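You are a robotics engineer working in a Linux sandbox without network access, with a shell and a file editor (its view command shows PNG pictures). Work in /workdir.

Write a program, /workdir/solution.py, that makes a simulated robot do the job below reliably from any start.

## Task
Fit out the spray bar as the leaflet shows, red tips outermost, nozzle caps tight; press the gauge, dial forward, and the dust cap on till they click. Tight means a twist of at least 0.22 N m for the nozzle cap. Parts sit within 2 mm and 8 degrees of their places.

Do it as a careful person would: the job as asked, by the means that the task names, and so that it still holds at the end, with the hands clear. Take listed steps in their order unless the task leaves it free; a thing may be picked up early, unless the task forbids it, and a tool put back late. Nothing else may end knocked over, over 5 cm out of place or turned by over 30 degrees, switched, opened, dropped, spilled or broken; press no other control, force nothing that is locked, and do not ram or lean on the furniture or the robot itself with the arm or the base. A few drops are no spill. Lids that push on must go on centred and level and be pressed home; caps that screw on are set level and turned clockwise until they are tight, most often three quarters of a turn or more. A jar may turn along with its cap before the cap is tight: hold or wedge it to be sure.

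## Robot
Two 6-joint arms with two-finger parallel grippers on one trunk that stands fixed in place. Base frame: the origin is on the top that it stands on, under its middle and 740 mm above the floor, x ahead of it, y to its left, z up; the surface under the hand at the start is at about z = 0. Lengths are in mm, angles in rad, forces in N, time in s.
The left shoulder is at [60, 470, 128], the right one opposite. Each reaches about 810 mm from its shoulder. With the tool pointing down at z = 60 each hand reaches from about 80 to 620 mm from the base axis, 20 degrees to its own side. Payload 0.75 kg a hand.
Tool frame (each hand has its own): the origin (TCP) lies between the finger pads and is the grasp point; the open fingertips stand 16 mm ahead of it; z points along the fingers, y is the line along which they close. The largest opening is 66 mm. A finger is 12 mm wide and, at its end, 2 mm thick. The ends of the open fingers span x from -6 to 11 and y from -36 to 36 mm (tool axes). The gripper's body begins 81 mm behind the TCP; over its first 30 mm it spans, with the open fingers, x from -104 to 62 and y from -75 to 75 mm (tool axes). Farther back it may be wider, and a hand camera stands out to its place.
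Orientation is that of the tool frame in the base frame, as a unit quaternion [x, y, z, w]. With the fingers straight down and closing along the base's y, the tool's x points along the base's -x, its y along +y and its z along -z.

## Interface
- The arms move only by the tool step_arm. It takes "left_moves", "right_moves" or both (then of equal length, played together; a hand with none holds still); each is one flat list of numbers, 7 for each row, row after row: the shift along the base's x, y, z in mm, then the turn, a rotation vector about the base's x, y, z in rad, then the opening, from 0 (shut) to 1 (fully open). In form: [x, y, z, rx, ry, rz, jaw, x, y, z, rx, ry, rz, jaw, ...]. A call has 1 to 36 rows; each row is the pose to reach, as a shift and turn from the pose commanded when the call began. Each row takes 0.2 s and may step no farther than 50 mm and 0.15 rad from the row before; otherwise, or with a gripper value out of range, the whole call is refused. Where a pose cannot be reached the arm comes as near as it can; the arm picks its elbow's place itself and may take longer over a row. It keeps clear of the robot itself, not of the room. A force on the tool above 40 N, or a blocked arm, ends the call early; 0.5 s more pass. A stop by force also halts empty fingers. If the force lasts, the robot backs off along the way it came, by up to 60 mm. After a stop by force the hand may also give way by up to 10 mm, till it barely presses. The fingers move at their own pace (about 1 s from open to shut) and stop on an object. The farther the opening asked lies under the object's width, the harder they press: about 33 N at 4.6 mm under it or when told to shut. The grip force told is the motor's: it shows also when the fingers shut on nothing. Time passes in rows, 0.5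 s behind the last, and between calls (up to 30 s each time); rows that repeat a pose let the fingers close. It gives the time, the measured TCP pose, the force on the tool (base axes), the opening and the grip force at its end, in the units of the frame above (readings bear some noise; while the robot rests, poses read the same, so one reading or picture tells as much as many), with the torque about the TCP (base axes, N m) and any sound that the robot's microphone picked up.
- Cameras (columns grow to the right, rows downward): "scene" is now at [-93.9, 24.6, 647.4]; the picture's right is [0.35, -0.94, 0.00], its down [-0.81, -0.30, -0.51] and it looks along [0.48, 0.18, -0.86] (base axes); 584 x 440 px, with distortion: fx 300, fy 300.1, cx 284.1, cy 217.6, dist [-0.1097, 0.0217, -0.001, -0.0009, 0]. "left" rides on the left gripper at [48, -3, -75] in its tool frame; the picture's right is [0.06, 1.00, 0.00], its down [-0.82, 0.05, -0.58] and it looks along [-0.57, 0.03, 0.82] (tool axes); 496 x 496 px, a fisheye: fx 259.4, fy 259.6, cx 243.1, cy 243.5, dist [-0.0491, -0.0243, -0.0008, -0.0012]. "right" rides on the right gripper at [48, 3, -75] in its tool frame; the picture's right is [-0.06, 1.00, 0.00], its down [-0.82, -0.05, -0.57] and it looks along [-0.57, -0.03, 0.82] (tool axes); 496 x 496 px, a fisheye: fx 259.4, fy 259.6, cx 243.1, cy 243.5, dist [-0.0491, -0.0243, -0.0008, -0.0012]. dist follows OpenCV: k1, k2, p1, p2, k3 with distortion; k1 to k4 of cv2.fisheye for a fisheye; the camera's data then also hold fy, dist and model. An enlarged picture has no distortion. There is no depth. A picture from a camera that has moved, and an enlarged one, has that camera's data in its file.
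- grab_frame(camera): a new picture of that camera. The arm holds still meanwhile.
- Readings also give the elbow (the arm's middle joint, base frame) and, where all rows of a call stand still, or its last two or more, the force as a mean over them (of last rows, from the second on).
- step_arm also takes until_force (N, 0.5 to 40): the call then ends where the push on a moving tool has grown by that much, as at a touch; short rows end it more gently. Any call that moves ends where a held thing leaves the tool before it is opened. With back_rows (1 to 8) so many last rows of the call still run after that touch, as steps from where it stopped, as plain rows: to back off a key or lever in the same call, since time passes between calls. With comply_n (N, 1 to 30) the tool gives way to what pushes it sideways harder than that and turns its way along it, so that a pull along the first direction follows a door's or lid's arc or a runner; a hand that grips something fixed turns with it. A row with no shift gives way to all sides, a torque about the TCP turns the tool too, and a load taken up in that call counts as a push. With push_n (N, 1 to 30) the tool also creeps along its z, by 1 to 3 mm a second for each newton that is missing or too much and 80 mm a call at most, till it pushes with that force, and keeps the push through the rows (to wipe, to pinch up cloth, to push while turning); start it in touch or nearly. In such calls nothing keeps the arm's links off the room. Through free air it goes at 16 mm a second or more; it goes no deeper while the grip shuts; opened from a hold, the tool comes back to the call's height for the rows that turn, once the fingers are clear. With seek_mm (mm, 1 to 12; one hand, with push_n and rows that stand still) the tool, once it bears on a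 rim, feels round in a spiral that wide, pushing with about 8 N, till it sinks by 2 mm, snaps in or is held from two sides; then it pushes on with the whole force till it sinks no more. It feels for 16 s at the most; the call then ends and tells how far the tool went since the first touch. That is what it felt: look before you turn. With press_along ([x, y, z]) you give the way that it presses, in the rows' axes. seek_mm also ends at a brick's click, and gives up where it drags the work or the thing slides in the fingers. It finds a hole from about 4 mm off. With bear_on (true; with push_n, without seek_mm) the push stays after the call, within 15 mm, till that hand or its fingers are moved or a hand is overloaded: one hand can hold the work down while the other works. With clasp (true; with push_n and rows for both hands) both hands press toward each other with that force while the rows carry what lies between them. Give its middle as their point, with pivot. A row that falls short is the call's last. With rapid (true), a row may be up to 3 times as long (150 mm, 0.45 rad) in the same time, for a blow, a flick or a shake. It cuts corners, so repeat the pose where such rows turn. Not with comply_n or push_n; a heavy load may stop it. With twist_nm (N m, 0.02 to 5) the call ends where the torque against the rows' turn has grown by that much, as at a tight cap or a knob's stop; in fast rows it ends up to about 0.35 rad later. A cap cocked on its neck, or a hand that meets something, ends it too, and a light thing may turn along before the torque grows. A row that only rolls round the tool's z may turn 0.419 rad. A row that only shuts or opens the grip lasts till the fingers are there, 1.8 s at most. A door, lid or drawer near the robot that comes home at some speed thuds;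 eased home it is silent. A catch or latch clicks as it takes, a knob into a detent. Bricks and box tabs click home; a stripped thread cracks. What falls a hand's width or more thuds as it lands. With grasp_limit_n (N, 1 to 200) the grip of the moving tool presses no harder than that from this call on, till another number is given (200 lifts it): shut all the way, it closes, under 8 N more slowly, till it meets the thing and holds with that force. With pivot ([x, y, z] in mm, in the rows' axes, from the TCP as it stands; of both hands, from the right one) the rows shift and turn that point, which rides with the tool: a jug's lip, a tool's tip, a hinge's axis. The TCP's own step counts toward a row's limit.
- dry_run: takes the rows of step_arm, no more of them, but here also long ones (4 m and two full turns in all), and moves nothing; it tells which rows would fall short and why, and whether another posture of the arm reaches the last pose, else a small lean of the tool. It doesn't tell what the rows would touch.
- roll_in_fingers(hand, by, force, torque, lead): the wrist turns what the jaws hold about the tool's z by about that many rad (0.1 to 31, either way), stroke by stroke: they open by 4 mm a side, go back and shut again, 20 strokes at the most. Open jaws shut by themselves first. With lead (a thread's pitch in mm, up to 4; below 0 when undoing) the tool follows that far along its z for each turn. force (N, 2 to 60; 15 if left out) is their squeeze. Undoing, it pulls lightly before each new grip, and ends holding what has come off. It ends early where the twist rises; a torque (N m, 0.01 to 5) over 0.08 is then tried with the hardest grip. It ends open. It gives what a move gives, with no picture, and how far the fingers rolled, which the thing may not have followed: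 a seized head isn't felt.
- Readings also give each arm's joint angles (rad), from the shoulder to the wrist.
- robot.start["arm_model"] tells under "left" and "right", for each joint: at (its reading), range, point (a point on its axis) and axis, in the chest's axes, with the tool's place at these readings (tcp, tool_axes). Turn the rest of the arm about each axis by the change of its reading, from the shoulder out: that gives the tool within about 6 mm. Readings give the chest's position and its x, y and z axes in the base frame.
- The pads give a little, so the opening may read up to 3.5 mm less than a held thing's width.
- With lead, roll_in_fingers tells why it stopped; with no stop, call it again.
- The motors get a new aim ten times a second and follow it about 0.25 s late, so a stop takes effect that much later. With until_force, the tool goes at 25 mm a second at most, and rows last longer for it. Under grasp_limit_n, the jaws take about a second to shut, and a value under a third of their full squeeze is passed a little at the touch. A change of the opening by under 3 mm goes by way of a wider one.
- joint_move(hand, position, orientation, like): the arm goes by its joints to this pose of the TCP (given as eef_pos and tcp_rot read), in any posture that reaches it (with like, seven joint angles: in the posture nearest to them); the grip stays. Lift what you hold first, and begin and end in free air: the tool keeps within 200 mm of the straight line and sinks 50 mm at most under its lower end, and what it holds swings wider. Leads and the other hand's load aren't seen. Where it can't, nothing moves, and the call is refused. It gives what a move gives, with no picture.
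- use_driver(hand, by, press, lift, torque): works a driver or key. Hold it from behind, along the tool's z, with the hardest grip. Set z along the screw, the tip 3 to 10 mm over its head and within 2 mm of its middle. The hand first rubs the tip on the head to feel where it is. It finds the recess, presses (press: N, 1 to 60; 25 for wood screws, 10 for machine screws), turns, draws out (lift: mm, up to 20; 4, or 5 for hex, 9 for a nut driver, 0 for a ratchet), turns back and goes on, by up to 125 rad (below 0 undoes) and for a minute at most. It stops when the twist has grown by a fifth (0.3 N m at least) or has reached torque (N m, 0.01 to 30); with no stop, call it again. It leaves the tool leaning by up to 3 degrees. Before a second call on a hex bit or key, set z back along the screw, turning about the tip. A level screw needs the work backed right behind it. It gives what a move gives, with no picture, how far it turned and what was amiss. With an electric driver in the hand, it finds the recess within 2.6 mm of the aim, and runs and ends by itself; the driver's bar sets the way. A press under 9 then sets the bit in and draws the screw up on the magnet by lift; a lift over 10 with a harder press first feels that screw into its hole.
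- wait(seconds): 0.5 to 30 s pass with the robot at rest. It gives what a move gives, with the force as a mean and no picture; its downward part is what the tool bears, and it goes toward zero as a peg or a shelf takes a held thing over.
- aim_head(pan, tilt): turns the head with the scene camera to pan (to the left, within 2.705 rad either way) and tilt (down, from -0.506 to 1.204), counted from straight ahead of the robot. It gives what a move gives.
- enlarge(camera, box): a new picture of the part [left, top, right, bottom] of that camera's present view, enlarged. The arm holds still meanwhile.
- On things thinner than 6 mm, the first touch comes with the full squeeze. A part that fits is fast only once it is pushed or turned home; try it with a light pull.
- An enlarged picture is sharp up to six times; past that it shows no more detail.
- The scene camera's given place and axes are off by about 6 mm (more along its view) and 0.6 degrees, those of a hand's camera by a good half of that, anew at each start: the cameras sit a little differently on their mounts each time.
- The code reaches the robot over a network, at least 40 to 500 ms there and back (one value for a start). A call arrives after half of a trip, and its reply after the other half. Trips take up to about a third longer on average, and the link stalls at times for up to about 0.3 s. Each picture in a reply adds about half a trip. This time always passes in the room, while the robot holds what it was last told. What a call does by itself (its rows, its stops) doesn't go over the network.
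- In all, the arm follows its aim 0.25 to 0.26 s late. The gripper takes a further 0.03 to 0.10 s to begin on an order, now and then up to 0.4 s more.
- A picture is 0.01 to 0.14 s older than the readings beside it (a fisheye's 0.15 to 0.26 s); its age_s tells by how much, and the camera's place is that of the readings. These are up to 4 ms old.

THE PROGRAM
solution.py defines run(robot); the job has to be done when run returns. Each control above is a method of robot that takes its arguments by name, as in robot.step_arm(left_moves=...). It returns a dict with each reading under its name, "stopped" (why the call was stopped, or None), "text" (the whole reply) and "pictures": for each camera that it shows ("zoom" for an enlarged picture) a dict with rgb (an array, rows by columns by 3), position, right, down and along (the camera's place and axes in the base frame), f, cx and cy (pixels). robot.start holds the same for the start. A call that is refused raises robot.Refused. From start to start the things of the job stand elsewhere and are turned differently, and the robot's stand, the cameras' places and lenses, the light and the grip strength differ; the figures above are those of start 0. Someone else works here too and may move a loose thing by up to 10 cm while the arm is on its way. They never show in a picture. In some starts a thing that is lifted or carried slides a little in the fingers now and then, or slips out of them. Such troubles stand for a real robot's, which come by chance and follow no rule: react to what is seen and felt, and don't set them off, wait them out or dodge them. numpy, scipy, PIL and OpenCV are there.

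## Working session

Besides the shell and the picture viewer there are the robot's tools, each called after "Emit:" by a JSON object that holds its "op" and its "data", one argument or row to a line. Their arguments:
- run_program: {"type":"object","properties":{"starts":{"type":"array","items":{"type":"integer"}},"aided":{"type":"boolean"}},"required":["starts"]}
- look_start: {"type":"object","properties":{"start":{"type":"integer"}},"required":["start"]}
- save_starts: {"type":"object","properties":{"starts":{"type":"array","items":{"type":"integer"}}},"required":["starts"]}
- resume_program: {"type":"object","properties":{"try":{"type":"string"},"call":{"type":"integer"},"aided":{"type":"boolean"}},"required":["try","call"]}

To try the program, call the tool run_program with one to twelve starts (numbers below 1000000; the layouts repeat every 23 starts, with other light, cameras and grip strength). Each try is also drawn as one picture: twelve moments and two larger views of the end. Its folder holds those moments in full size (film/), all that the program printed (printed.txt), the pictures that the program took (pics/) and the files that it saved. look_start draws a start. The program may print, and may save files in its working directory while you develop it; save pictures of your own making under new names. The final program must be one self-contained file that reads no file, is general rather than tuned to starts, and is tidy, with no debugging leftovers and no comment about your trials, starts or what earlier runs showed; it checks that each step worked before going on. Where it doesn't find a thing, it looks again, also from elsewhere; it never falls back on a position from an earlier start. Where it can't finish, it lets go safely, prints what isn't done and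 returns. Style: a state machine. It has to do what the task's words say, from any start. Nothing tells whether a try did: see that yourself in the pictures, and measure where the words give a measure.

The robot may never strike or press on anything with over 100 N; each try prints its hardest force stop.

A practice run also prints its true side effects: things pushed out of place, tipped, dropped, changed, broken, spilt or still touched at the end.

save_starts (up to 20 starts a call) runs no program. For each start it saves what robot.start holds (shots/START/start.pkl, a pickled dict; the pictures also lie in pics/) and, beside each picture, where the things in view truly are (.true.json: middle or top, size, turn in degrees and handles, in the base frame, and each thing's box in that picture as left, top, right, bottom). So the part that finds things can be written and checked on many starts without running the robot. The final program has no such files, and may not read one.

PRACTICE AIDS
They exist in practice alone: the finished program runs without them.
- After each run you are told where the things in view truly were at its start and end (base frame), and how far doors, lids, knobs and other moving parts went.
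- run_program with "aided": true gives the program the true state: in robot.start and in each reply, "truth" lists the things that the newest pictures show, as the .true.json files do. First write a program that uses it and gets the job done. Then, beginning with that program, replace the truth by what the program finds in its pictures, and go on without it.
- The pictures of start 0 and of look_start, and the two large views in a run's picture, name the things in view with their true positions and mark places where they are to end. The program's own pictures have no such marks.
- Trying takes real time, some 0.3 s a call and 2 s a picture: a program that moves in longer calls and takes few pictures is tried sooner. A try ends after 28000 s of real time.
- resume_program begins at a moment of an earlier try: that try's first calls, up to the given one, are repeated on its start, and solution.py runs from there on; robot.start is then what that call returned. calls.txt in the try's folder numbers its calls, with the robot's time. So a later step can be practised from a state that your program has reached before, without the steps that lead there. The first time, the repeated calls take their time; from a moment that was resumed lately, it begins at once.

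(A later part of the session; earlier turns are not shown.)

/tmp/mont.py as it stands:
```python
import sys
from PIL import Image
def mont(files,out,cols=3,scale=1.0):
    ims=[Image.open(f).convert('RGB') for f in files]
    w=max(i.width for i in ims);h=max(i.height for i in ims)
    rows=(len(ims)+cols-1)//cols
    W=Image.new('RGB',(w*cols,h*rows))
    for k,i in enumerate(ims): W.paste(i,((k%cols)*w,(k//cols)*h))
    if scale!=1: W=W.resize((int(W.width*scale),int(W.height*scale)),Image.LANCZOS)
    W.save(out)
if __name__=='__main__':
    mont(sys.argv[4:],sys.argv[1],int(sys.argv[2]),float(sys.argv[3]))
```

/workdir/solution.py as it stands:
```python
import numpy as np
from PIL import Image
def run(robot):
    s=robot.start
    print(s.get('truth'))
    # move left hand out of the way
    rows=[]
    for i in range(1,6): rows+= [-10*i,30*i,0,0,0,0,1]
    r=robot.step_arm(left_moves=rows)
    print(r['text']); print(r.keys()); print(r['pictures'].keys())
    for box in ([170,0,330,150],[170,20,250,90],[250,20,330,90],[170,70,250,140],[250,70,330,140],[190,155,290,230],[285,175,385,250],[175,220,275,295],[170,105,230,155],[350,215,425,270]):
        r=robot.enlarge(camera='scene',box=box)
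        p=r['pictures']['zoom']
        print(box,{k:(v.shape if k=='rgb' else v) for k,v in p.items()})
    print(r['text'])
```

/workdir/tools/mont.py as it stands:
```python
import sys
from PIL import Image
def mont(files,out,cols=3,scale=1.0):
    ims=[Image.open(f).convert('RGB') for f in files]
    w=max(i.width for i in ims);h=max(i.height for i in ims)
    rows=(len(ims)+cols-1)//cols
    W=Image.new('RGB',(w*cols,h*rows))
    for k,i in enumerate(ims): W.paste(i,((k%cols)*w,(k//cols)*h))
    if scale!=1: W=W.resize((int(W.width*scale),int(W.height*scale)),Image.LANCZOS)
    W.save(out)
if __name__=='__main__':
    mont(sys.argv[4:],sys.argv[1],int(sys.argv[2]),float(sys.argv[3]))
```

View /tmp/m.png

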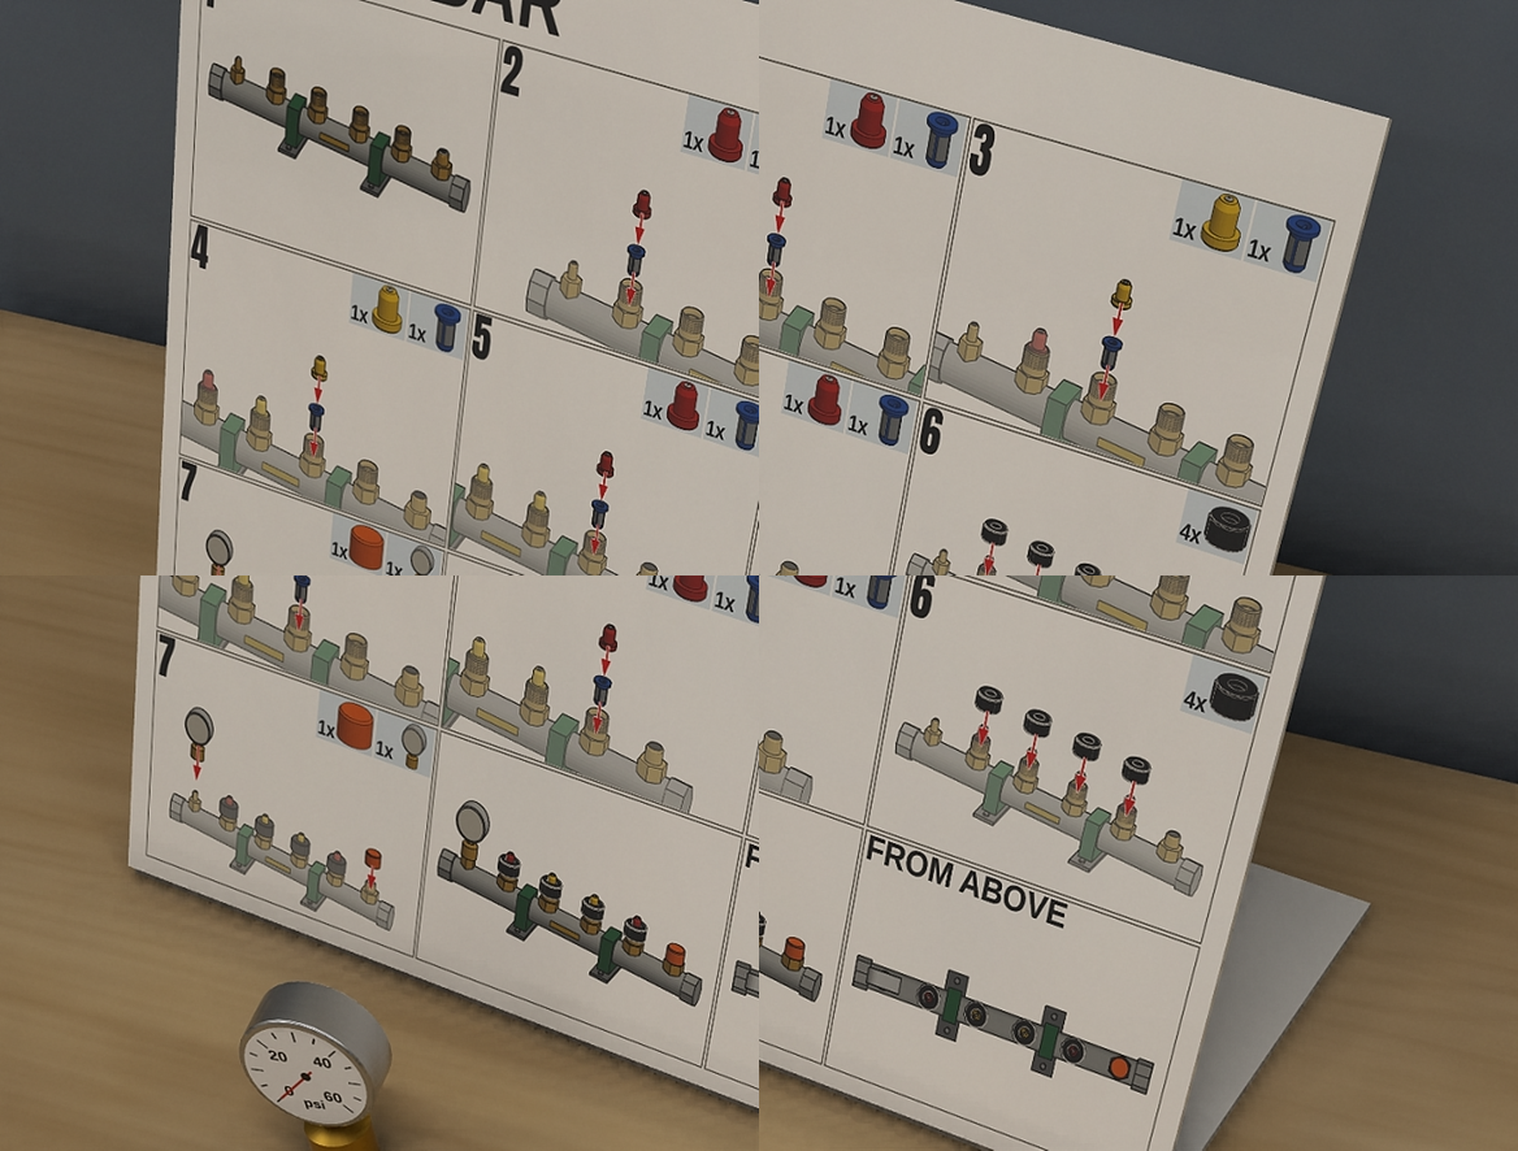

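View /tmp/m2.png

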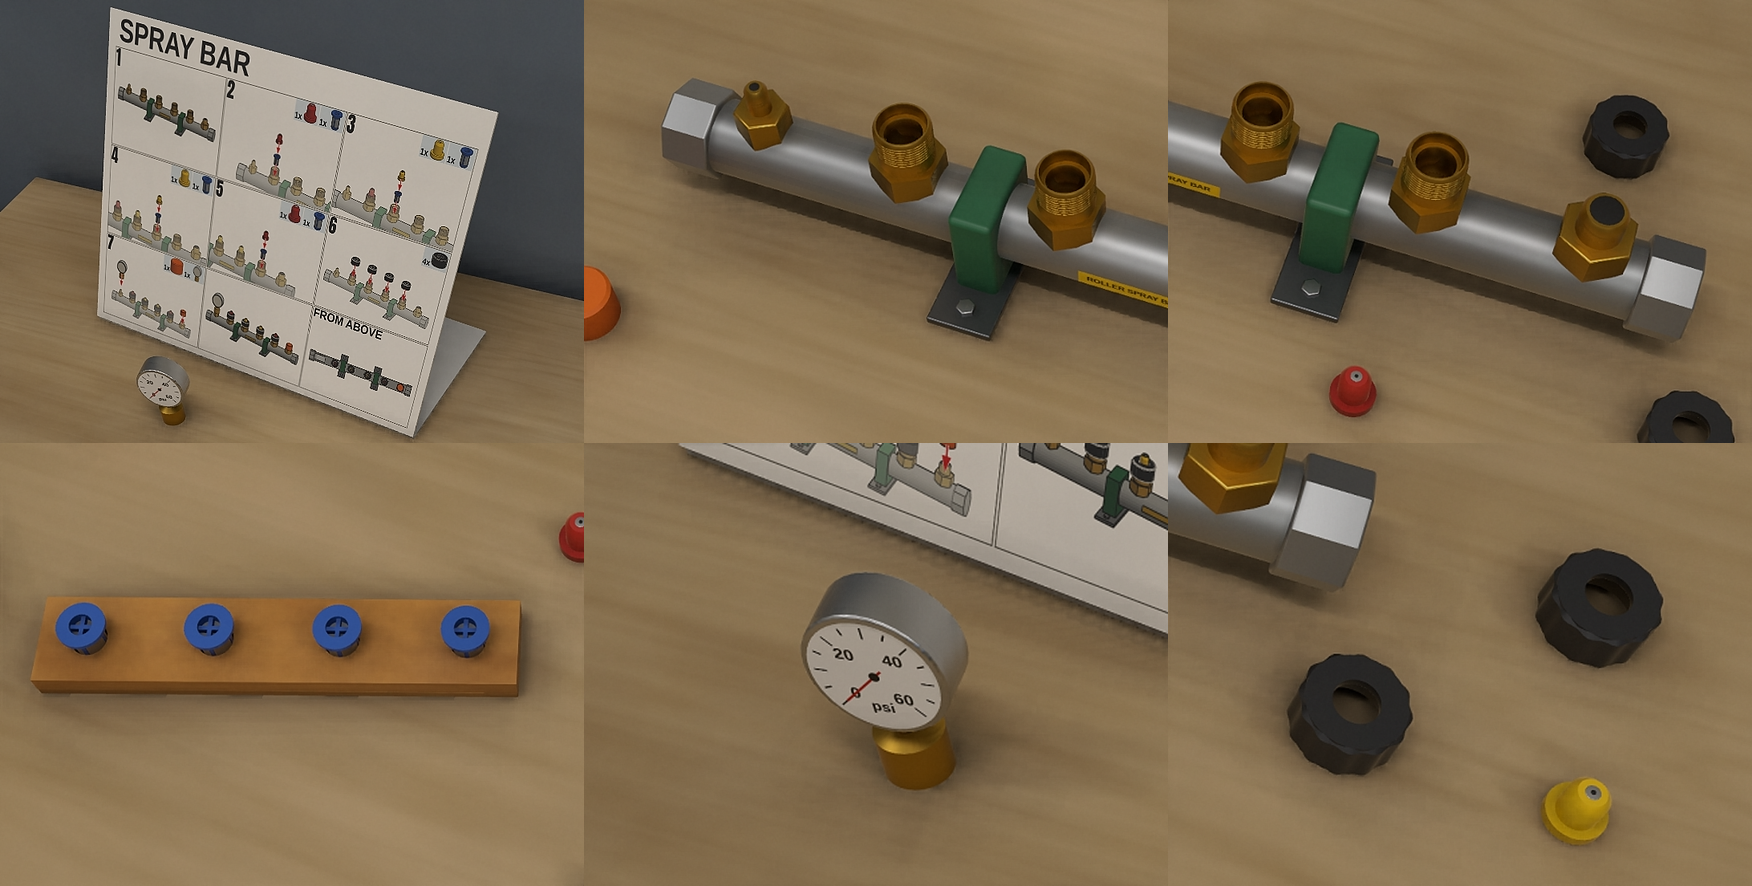

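View /workdir/runs/003_start0/film.png

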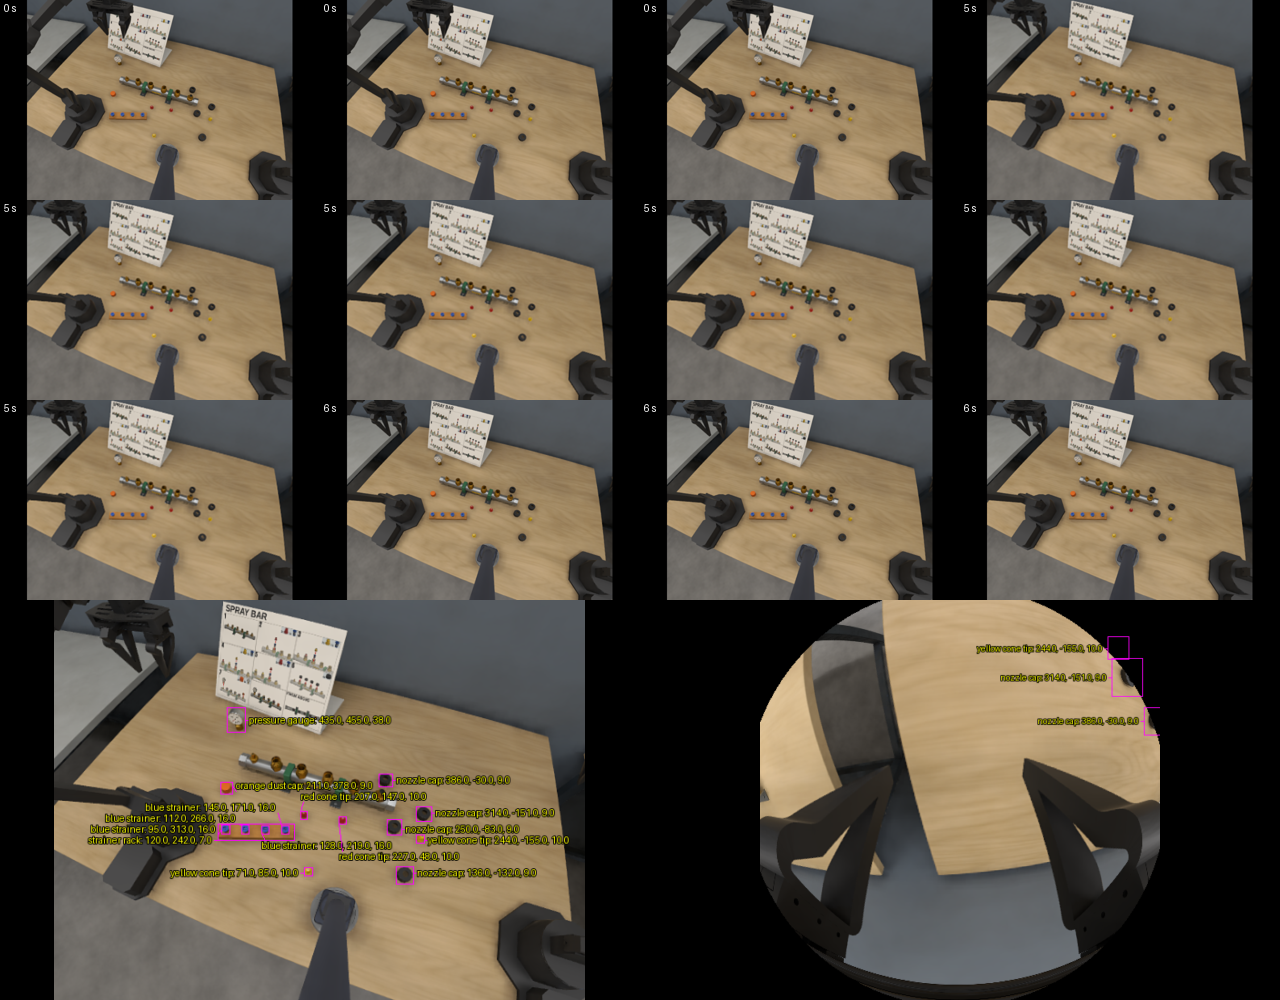

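```bash
cd /workdir; ls runs/003_start0/film; python3 - <<'EOF'
import json,pickle,numpy as np
for i in range(20):
    t=json.load(open(f'shots/{i}/pics/000_scene.true.json'))['things']
    d=pickle.load(open(f'shots/{i}/start.pkl','rb'))
    s=f"{i:2d} L{np.round(d['left_eef_pos']).astype(int).tolist()} R{np.round(d['right_eef_pos']).astype(int).tolist()} "
    for x in t:
        n=x['name']
        if n=='blue strainer':continue
        c=x['centre']
        k={'red cone tip':'r','yellow cone tip':'y','nozzle cap':'c','pressure gauge':'G','orange dust cap':'D','strainer rack':'K','leaflet':'Lf'}.get(n,n)
        s+=f"{k}({c[0]:.0f},{c[1]:.0f}"+(f",{x['yaw']:.0f}" if k in('G','K','Lf') else '')+") "
    print(s)
EOF
```

```text
00_0s.png
01_0s.png
02_0s.png
03_5s.png
04_5s.png
05_5s.png
06_5s.png
07_5s.png
08_5s.png
09_6s.png
10_6s.png
11_6s.png
 0 L[286, 306, 352] R[396, -470, 204] r(207,147) y(71,85) y(244,-155) r(227,48) c(136,-132) c(250,-83) c(386,-30) c(314,-151) G(435,455,-81) D(211,378) K(120,242,-71) Lf(614,394,-98) 
 1 L[291, 384, 340] R[396, -470, 205] r(251,161) y(243,-53) y(122,12) r(229,69) c(194,-202) c(335,-71) c(445,-180) c(387,-150) G(426,363,-59) D(328,490) K(157,213,-65) Lf(617,394,-79) 
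 2 L[292, 455, 329] R[396, -470, 205] r(122,166) y(216,-36) y(280,-90) r(173,56) c(106,-175) c(134,-42) c(451,-50) c(384,-238) G(286,449,-100) D(216,509) Lf(489,373,-102) K(151,315,-118) 
 3 L[365, 370, 268] R[396, -470, 205] r(128,92) y(71,62) y(163,-76) r(179,87) c(196,-171) c(337,-77) c(323,-185) c(295,-243) G(443,396,-115) D(271,442) Lf(596,375,-86) K(210,223,-58) 
 4 L[352, 431, 245] R[396, -470, 205] r(224,126) y(129,10) y(278,-85) r(111,64) c(74,-33) c(271,-8) c(405,-108) c(262,-248) G(305,414,-87) D(162,342) Lf(524,476,-108) K(74,197,-70) 
 5 L[302, 439, 345] R[396, -470, 205] r(261,14) y(110,-10) y(182,-81) r(132,112) c(132,-69) c(218,-144) c(393,-67) c(282,-153) G(303,416,-116) D(314,529) Lf(505,347,-106) K(200,342,-118) 
 6 L[352, 460, 327] R[396, -470, 205] r(165,137) y(120,-47) y(180,-55) r(234,33) c(151,-177) c(356,-16) c(261,-148) c(261,-214) G(272,404,-117) D(177,381) Lf(478,406,-86) K(134,257,-125) 
 7 L[302, 428, 298] R[396, -470, 204] r(209,139) y(135,-5) y(248,25) r(198,48) c(265,-57) c(215,-153) c(344,-165) c(260,-241) G(254,377,-87) D(221,488) Lf(446,411,-89) K(75,238,-74) 
 8 L[279, 313, 345] R[396, -470, 205] r(223,167) y(256,-14) y(138,-8) r(88,102) c(139,-155) c(317,-91) c(446,-144) c(288,-166) G(358,339,-65) D(339,496) K(206,344,-122) Lf(593,436,-96) 
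 9 L[312, 435, 335] R[396, -470, 205] r(190,86) y(86,57) y(162,-92) r(131,60) c(100,-68) c(250,-57) c(433,-158) c(353,-143) G(331,485,-70) D(262,410) Lf(578,382,-70) K(110,224,-75) 
10 L[371, 431, 284] R[396, -470, 204] r(251,152) y(101,11) y(305,-157) r(177,-16) c(194,-183) c(258,-121) c(435,-167) c(302,-222) G(268,474,-105) D(322,456) Lf(519,373,-101) K(150,188,-109) 
11 L[275, 316, 319] R[396, -470, 204] r(123,114) y(210,-33) y(172,-75) r(251,-4) c(76,-154) c(360,-74) c(296,-97) c(295,-256) G(365,374,-63) D(226,462) K(218,214,-63) Lf(623,395,-85) 
12 L[283, 428, 266] R[396, -469, 205] r(253,160) y(133,-50) y(107,38) r(248,10) c(87,-154) c(347,-6) c(418,-123) c(352,-96) G(294,425,-92) D(135,346) Lf(495,330,-105) K(143,205,-92) 
13 L[274, 317, 360] R[396, -470, 205] r(195,176) y(227,15) y(114,2) r(157,31) c(99,-132) c(386,-100) c(285,-142) c(199,-179) G(357,330,-55) D(94,346) K(67,178,-81) Lf(606,388,-95) 
14 L[327, 343, 272] R[396, -470, 205] r(186,58) y(232,-20) y(181,-73) r(132,54) c(115,-73) c(203,-165) c(277,-91) c(375,-225) G(249,368,-77) D(197,343) Lf(473,369,-93) K(139,199,-122) 
15 L[314, 320, 296] R[349, -62, 243] r(251,-103) y(123,-139) y(113,-183) r(191,-35) c(108,-249) c(253,-205) c(404,-233) c(329,-360) G(282,340,-110) D(82,345) Lf(559,372,-74) K(182,204,-118) 
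16 L[416, 420, 245] R[396, -470, 205] r(149,63) y(109,15) y(276,-109) r(194,-3) c(187,-198) c(353,-8) c(400,-164) c(315,-196) G(411,332,-67) D(233,466) Lf(606,378,-78) K(149,229,-117) 
17 L[267, 386, 350] R[396, -470, 205] r(169,90) y(235,45) y(120,-53) r(205,-2) c(86,-152) c(241,-67) c(316,-156) c(181,-175) G(291,428,-72) D(197,458) Lf(496,469,-77) K(175,267,-121) 
18 L[227, 352, 368] R[396, -470, 205] r(218,78) y(125,85) y(200,-58) r(272,30) c(99,-171) c(250,-43) c(397,-179) c(281,-198) G(314,441,-111) D(255,478) K(164,222,-63) 
19 L[353, 467, 336] R[396, -470, 204] r(263,-36) y(133,33) y(97,-11) r(216,0) c(257,-85) c(377,-47) c(329,-145) c(240,-228) G(388,362,-124) D(144,342) Lf(530,419,-89) 
```

```bash
cd /workdir; mkdir -p dev; cat > dev/base0.py <<'EOF'
import numpy as np, cv2, pickle, time
from scipy.spatial.transform import Rotation as Rot
np.set_printoptions(precision=2,suppress=True,linewidth=200)
def down(yaw=0.0):
    return Rot.from_rotvec([0,0,yaw])*Rot.from_quat([0,1,0,0])
class Rig:
    def __init__(s,robot):
        s.r=robot; s.last=robot.start; s.log=[('start',{},robot.start)]; s.jaw={'left':1.0,'right':1.0}
    def call(s,name,**kw):
        r=getattr(s.r,name)(**kw)
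        s.log.append((name,kw,r))
        if 'left_eef_pos' in r: s.last=r
        return r
    def pos(s,h): return np.array(s.last[h+'_eef_pos'],float)
    def rot(s,h): return Rot.from_quat(s.last[h+'_tcp_rot'])
    def shift(s,h,d,rv=(0,0,0),jaw=None,speed=35,hold=0,**kw):
        d=np.array(d,float);rv=np.array(rv,float)
        if jaw is not None: s.jaw[h]=jaw
        n=max(1,int(np.ceil(max(np.linalg.norm(d)/speed,np.linalg.norm(rv)/0.13))))
        rows=[]
        for i in list(range(1,n+1))+[n]*hold: rows+=list(d*i/n)+list(rv*i/n)+[s.jaw[h]]
        return s.call('step_arm',**{h+'_moves':[float(x) for x in rows]},**kw)
    def goto(s,h,p,R,it=1,**kw):
        for i in range(it):
            r=s.shift(h,np.array(p)-s.pos(h),(R*s.rot(h).inv()).as_rotvec(),**kw)
        return r
    def save(s,name='log.pkl'):
        pickle.dump(s.log,open(name,'wb'))
EOF
cat > dev/exp1.py <<'EOF'
def run(robot):
    g=Rig(robot); h='left'
    t=time.time()
    for p,yaw in (([300,260,200],0),([300,120,200],0),([280,0,200],0),([300,120,200],-1.2),([160,240,120],0),([200,100,120],-0.6),([300,400,200],0)):
        for k in range(3):
            g.goto(h,p,down(yaw))
            print(p,yaw,g.pos(h)-p,np.degrees((g.rot(h)*down(yaw).inv()).as_rotvec()),g.last['left_wrist_force'],g.last['left_moment'],g.last['clock'])
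        g.call('grab_frame',camera=h)
        g.call('enlarge',camera=h,box=[143,100,343,300])
    print('real',time.time()-t)
    g.goto(h,[300,120,200],down(0),it=2)
    for ax in range(3):
        for sgn,n in ((1,10),(-1,16),(1,8)):
            out=[]
            for k in range(n):
                p0=g.pos(h); d=np.zeros(3); d[ax]=sgn*1.0
                g.shift(h,d); out.append(np.round(g.pos(h)-p0,1).tolist())
            print(ax,sgn,out)
    print('real',time.time()-t)
    print(g.last['text'])
    g.save()
EOF
cat dev/base0.py dev/exp1.py > solution.py
```

```text
(no output)
```

Emit:
{"op": "run_program", "data": {
  "starts": [0],
  "aided": true
}}

```text
start 0: the program ran to its end; ended at 141 s after 139 calls; force stops 0; side effects: none; picture: runs/004_start0/film.png
truly, at the start (base frame, mm): blue strainer middle [95.0, 313.0, 16.0], turned -71.0 degrees; blue strainer middle [112.0, 266.0, 16.0], turned -71.0 degrees; blue strainer middle [128.0, 219.0, 16.0], turned -71.0 degrees; blue strainer middle [145.0, 171.0, 16.0], turned -71.0 degrees; red cone tip middle [207.0, 147.0, 10.0], turned -57.0 degrees; yellow cone tip middle [71.0, 85.0, 10.0], turned -64.0 degrees; yellow cone tip middle [244.0, -155.0, 10.0], turned -68.0 degrees; red cone tip middle [227.0, 48.0, 10.0], turned -79.0 degrees; nozzle cap middle [136.0, -132.0, 9.0], turned -85.0 degrees; nozzle cap middle [250.0, -83.0, 9.0], turned -102.0 degrees; nozzle cap middle [386.0, -30.0, 9.0], turned -71.0 degrees; nozzle cap middle [314.0, -151.0, 9.0], turned -117.0 degrees; pressure gauge middle [435.0, 455.0, 38.0], turned -81.0 degrees; orange dust cap middle [211.0, 378.0, 9.0], turned -79.0 degrees; strainer rack middle [120.0, 242.0, 7.0], turned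 -71.0 degrees; leaflet middle [614.0, 394.0, 133.0], turned -98.0 degrees
truly, at the end (base frame, mm): blue strainer middle [95.0, 313.0, 16.0], turned -71.0 degrees; blue strainer middle [112.0, 266.0, 16.0], turned -71.0 degrees; blue strainer middle [128.0, 219.0, 16.0], turned -71.0 degrees; blue strainer middle [145.0, 171.0, 16.0], turned -71.0 degrees; red cone tip middle [207.0, 147.0, 10.0], turned -57.0 degrees; yellow cone tip middle [71.0, 85.0, 10.0], turned -64.0 degrees; yellow cone tip middle [244.0, -155.0, 10.0], turned -68.0 degrees; red cone tip middle [227.0, 48.0, 10.0], turned -79.0 degrees; nozzle cap middle [136.0, -132.0, 9.0], turned -85.0 degrees; nozzle cap middle [250.0, -83.0, 9.0], turned -102.0 degrees; nozzle cap middle [386.0, -30.0, 9.0], turned -71.0 degrees; nozzle cap middle [314.0, -151.0, 9.0], turned -117.0 degrees; pressure gauge middle [435.0, 455.0, 38.0], turned -81.0 degrees; orange dust cap middle [211.0, 378.0, 9.0], turned -79.0 degrees; strainer rack middle [120.0, 242.0, 7.0], turned -71.0 degrees; leaflet middle [614.0, 394.0, 133.0], turned -98.0 degrees
, 0.1], [-0.8, -0.7, -0.1], [-0.7, -0.3, -0.2], [-1.2, 0.3, -1.4], [-0.7, -0.6, -0.2], [-1.5, 0.0, -1.1], [-0.7, -0.9, -0.1], [-1.0, -0.2, -0.1], [-0.9, 0.5, -1.7], [-0.4, -0.3, -0.3], [-1.3, -0.4, -0.5], [-1.0, 0.4, -1.8], [-0.7, -0.4, -0.3], [-1.3, -0.1, -0.8]]
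0 1 [[-0.2, 0.1, -0.1], [0.0, 0.1, 0.0], [1.0, 0.7, -0.2], [0.7, 0.4, 0.5], [0.1, -0.1, 0.3], [1.2, 0.6, 0.3], [0.8, -0.5, 1.1], [1.2, -0.4, 1.4]]
1 1 [[1.0, 0.5, 0.1], [0.3, 0.2, 0.1], [0.2, 0.3, 0.1], [0.3, 0.4, -0.1], [0.2, 1.8, -1.7], [-0.1, 1.3, -1.0], [-0.2, 0.4, -0.8], [-0.9, 1.5, -2.3], [0.6, 0.5, -0.2], [0.3, 1.3, 0.3]]
1 -1 [[0.0, 0.2, 0.1], [0.0, -0.1, 0.2], [0.0, 0.0, 0.2], [0.0, -1.2, 1.1], [0.0, -1.3, 1.7], [0.1, -0.2, 0.4], [-0.6, -0.6, 0.6], [0.2, -1.5, 1.8], [0.1, -0.2, 0.3], [-0.2, -1.2, 1.7], [-0.2, -0.2, 0.6], [-0.6, -1.0, 0.9], [-0.4, -0.8, 0.7], [0.5, -0.7, 0.7], [0.1, -1.7, 0.1], [0.1, -1.1, -0.3]]
1 1 [[0.0, -0.1, 0.1], [0.0, -0.1, 0.0], [0.0, 0.0, -0.1], [0.2, 0.3, -0.2], [-0.4, 1.3, -1.7], [-0.2, 1.3, -2.3], [0.1, 1.1, -1.6], [0.3, 0.3, -0.1]]
2 1 [[0.1, 0.2, -0.1], [0.3, 0.3, 0.1], [0.0, 0.1, 0.1], [-0.3, 0.4, 0.2], [-0.5, 0.4, 0.5], [0.0, 0.2, 0.3], [-0.1, 0.3, 1.1], [0.4, -0.5, 1.8], [-0.1, 0.2, 0.4], [0.5, -0.4, 2.8]]
2 -1 [[0.1, -0.1, 0.3], [0.1, 0.0, 0.2], [0.0, 0.0, 0.0], [0.3, -0.3, 0.0], [-0.2, -0.2, -1.5], [0.4, 0.1, -0.8], [0.1, 0.0, -0.2], [-0.4, 0.3, -1.7], [0.3, -0.4, -0.5], [-0.1, 0.1, -0.2], [-0.1, 0.5, -2.3], [0.0, 0.0, -0.2], [0.3, -0.4, -0.3], [-0.3, 0.1, -2.1], [0.2, -0.2, -0.2], [-0.3, 0.5, -1.7]]
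2 1 [[0.0, 0.1, -0.2], [-0.1, 0.1, 0.0], [-0.2, 0.1, 0.2], [-0.3, 0.4, 0.2], [-0.1, 0.3, 1.3], [0.0, -0.1, 0.4], [-0.2, 0.1, 1.2], [0.0, -0.2, 1.1]]
real 128.36702728271484
clock: 141.1
left_eef_pos: [300.0, 118.2, 194.6]
left_tcp_rot: [-0.003, 1.0, 0.008, -0.007]
left_wrist_force: [-4.8, 7.0, -7.3]
left_moment: [-0.29, -0.22, -0.01]
left_opening: 66.0
left_grip_force: 0.0
left_joint angles: [0.97, 0.244, 0.0, 1.361, 0.003, 1.559, 0.976]
left_elbow: [133.1, 363.0, 404.9]
right_eef_pos: [395.6, -469.7, 204.0]
right_tcp_rot: [-0.002, 1.0, -0.002, -0.004]
right_wrist_force: [-0.5, -0.2, -0.7]
right_moment: [-0.03, 0.02, 0.01]
right_opening: 66.0
right_grip_force: 0.1
right_joint angles: [0.003, -0.068, 0.0, 1.731, -0.003, 1.489, -0.002]
right_elbow: [99.2, -470.2, 431.1]
left joints allow a turn about the tool's z of: [4.014, -2.094]
chest position: [0.1, 0.0, 128.0]
chest axes: [[1.0, 0.0, 0.0], [0.0, 1.0, 0.0], [0.0, 0.0, 1.0]]
head pan, tilt: [0.356, 1.033]
```

```bash
cd /workdir; d=$(ls -d runs/* | tail -1); ls $d $d/pics | head -60; cat $d/printed.txt | cut -c1-420 | head -36
```

```text
runs/004_start0:
calls.txt
film
film.png
log.pkl
pics
printed.txt
solution.py

runs/004_start0/pics:
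000_left.json
000_left.png
000_right.json
000_right.png
000_scene.json
000_scene.png
004_left.json
004_left.png
005_zoom.json
005_zoom.png
010_left.json
010_left.png
011_zoom.json
011_zoom.png
016_left.json
016_left.png
017_zoom.json
017_zoom.png
022_left.json
022_left.png
023_zoom.json
023_zoom.png
028_left.json
028_left.png
029_zoom.json
029_zoom.png
034_left.json
034_left.png
035_zoom.json
035_zoom.png
040_left.json
040_left.png
041_zoom.json
041_zoom.png
[300, 260, 200] 0 [-0.7  2.8  5.8] [-0.34 -0.46 -0.23] [1.1, -0.8, 5.8] [0.21, 0.2, -0.09] 1.7
[300, 260, 200] 0 [-0.4 -0.4 -1.4] [-0.23 -0.34  0.23] [0.4, -0.9, 5.8] [0.21, 0.31, -0.01] 2.7
[300, 260, 200] 0 [-1.  -0.4 -2.4] [0.   0.   0.23] [-5.3, 2.6, -1.3] [-0.17, -0.34, 0.02] 3.6
[300, 120, 200] 0 [-0.9  2.  -4.1] [0.57 0.57 0.  ] [-8.2, 13.2, -6.6] [-0.21, -0.25, -0.02] 6.2
[300, 120, 200] 0 [-0.5 -0.7 -1.3] [ 0.34  0.34 -0.11] [-5.6, 8.6, -3.8] [0.1, 0.12, -0.07] 7.1
[300, 120, 200] 0 [-0.1 -1.1 -1.2] [ 0.23  0.34 -0.11] [-1.7, 1.6, 0.1] [0.27, 0.3, 0.0] 8.1
[280, 0, 200] 0 [ 0.5 -0.7  0.6] [-0.34 -0.69 -0.11] [-9.6, 22.5, -9.2] [-0.23, -0.07, -0.04] 10.6
[280, 0, 200] 0 [ 0.1 -1.5  0.5] [-0.23 -0.11  0.  ] [-11.2, 24.3, -10.6] [-0.29, -0.16, 0.01] 11.8
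[280, 0, 200] 0 [ 0.  -1.1 -1.8] [0.23 0.11 0.  ] [4.3, -10.3, 7.3] [0.32, 0.19, 0.04] 12.7
[300, 120, 200] -1.2 [ 2.7 -0.9 -7.4] [1.55 1.86 0.36] [11.5, -16.2, 5.5] [0.27, 0.22, 0.04] 16.4
[300, 120, 200] -1.2 [1.9 2.  0.4] [-0.28  0.19  0.1 ] [11.4, -15.2, 5.7] [0.23, 0.24, 0.02] 17.4
[300, 120, 200] -1.2 [-0.9  0.4 -0.3] [-0.13 -0.19 -0.21] [5.5, -7.8, -1.1] [-0.24, -0.05, -0.04] 18.4
[160, 240, 120] 0 [-1.3  0.5 11.7] [ 2.18 -1.49 -0.46] [4.9, -12.0, 2.5] [0.3, 0.2, 0.06] 22.1
[160, 240, 120] 0 [-1.6  0.2  0.9] [ 0.   -0.34  0.46] [4.1, -12.2, 1.6] [0.32, 0.06, 0.06] 23.0
[160, 240, 120] 0 [ 0.4  0.9 -0.1] [-0.34  0.11  0.  ] [3.4, -11.0, 2.6] [0.33, 0.1, -0.02] 24.1
[200, 100, 120] -0.6 [-0.7  3.7 -1.1] [-0.51  0.28  0.55] [-3.8, 13.1, -2.9] [-0.29, -0.1, -0.01] 26.8
[200, 100, 120] -0.6 [-0.4 -1.2  0.3] [-0.34  0.46 -0.32] [-5.2, 13.6, -3.3] [-0.33, -0.08, 0.06] 27.7
[200, 100, 120] -0.6 [ 0.5 -1.1  0.4] [-0.11  0.03 -0.32] [-4.5, 13.3, -4.4] [-0.42, -0.04, 0.0] 28.7
[300, 400, 200] 0 [-1.  -3.3 -6.7] [ 0.57  1.49 -0.11] [2.7, -0.9, -8.6] [-0.14, -0.3, 0.03] 32.4
[300, 400, 200] 0 [0.2 1.4 0.9] [0.11 0.   0.11] [1.8, -1.8, -5.6] [0.15, 0.29, 0.03] 33.4
[300, 400, 200] 0 [0.6 1.2 1.3] [ 0.   -0.23  0.11] [5.1, -0.5, -3.0] [0.18, 0.32, -0.03] 34.4
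real 41.07211709022522
0 1 [[-0.6, -1.3, -0.5], [0.4, -0.6, 0.1], [1.0, 0.3, -0.1], [0.2, -0.1, 0.1], [0.8, 0.0, 0.1], [1.6, 0.6, -0.2], [0.1, -0.1, 0.1], [1.1, 0.2, -0.2], [0.8, -0.5, -0.4], [0.8, 0.0, 0.2]]
0 -1 [[0.2, -0.1, 0.2], [0.1, -0.1, 0.1], [0.0, -0.1, 0.1], [-0.8, -0.7, -0.1], [-0.7, -0.3, -0.2], [-1.2, 0.3, -1.4], [-0.7, -0.6, -0.2], [-1.5, 0.0, -1.1], [-0.7, -0.9, -0.1], [-1.0, -0.2, -0.1], [-0.9, 0.5, -1.7], [-0.4, -0.3, -0.3], [-1.3, -0.4, -0.5], [-1.0, 0.4, -1.8], [-0.7, -0.4, -0.3], [-1.3, -0.1, -0.8]]
0 1 [[-0.2, 0.1, -0.1], [0.0, 0.1, 0.0], [1.0, 0.7, -0.2], [0.7, 0.4, 0.5], [0.1, -0.1, 0.3], [1.2, 0.6, 0.3], [0.8, -0.5, 1.1], [1.2, -0.4, 1.4]]
1 1 [[1.0, 0.5, 0.1], [0.3, 0.2, 0.1], [0.2, 0.3, 0.1], [0.3, 0.4, -0.1], [0.2, 1.8, -1.7], [-0.1, 1.3, -1.0], [-0.2, 0.4, -0.8], [-0.9, 1.5, -2.3], [0.6, 0.5, -0.2], [0.3, 1.3, 0.3]]
1 -1 [[0.0, 0.2, 0.1], [0.0, -0.1, 0.2], [0.0, 0.0, 0.2], [0.0, -1.2, 1.1], [0.0, -1.3, 1.7], [0.1, -0.2, 0.4], [-0.6, -0.6, 0.6], [0.2, -1.5, 1.8], [0.1, -0.2, 0.3], [-0.2, -1.2, 1.7], [-0.2, -0.2, 0.6], [-0.6, -1.0, 0.9], [-0.4, -0.8, 0.7], [0.5, -0.7, 0.7], [0.1, -1.7, 0.1], [0.1, -1.1, -0.3]]
1 1 [[0.0, -0.1, 0.1], [0.0, -0.1, 0.0], [0.0, 0.0, -0.1], [0.2, 0.3, -0.2], [-0.4, 1.3, -1.7], [-0.2, 1.3, -2.3], [0.1, 1.1, -1.6], [0.3, 0.3, -0.1]]
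2 1 [[0.1, 0.2, -0.1], [0.3, 0.3, 0.1], [0.0, 0.1, 0.1], [-0.3, 0.4, 0.2], [-0.5, 0.4, 0.5], [0.0, 0.2, 0.3], [-0.1, 0.3, 1.1], [0.4, -0.5, 1.8], [-0.1, 0.2, 0.4], [0.5, -0.4, 2.8]]
2 -1 [[0.1, -0.1, 0.3], [0.1, 0.0, 0.2], [0.0, 0.0, 0.0], [0.3, -0.3, 0.0], [-0.2, -0.2, -1.5], [0.4, 0.1, -0.8], [0.1, 0.0, -0.2], [-0.4, 0.3, -1.7], [0.3, -0.4, -0.5], [-0.1, 0.1, -0.2], [-0.1, 0.5, -2.3], [0.0, 0.0, -0.2], [0.3, -0.4, -0.3], [-0.3, 0.1, -2.1], [0.2, -0.2, -0.2], [-0.3, 0.5, -1.7]]
2 1 [[0.0, 0.1, -0.2], [-0.1, 0.1, 0.0], [-0.2, 0.1, 0.2], [-0.3, 0.4, 0.2], [-0.1, 0.3, 1.3], [0.0, -0.1, 0.4], [-0.2, 0.1, 1.2], [0.0, -0.2, 1.1]]
real 128.36702728271484
clock: 141.1
left_eef_pos: [300.0, 118.2, 194.6]
left_tcp_rot: [-0.003, 1.0, 0.008, -0.007]
left_wrist_force: [-4.8, 7.0, -7.3]
```

```bash
cd /workdir/runs/004_start0/pics; python3 /tmp/mont.py /tmp/m.png 4 0.9 004_left.png 010_left.png 022_left.png 028_left.png 005_zoom.png 011_zoom.png 023_zoom.png 029_zoom.png; cat 005_zoom.json; python3 -c "
from PIL import Image; print(Image.open('005_zoom.png').size)"
```

```text
{"position": [251.4, 257.6, 271.8], "right": [-0.0625, 0.998, 0.0016], "down": [0.8199, 0.0504, 0.5702], "along": [0.5691, 0.0369, -0.8215], "f": 520.5, "cx": 248.1, "cy": 364.3, "age_s": 0.223}(496, 496)
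```

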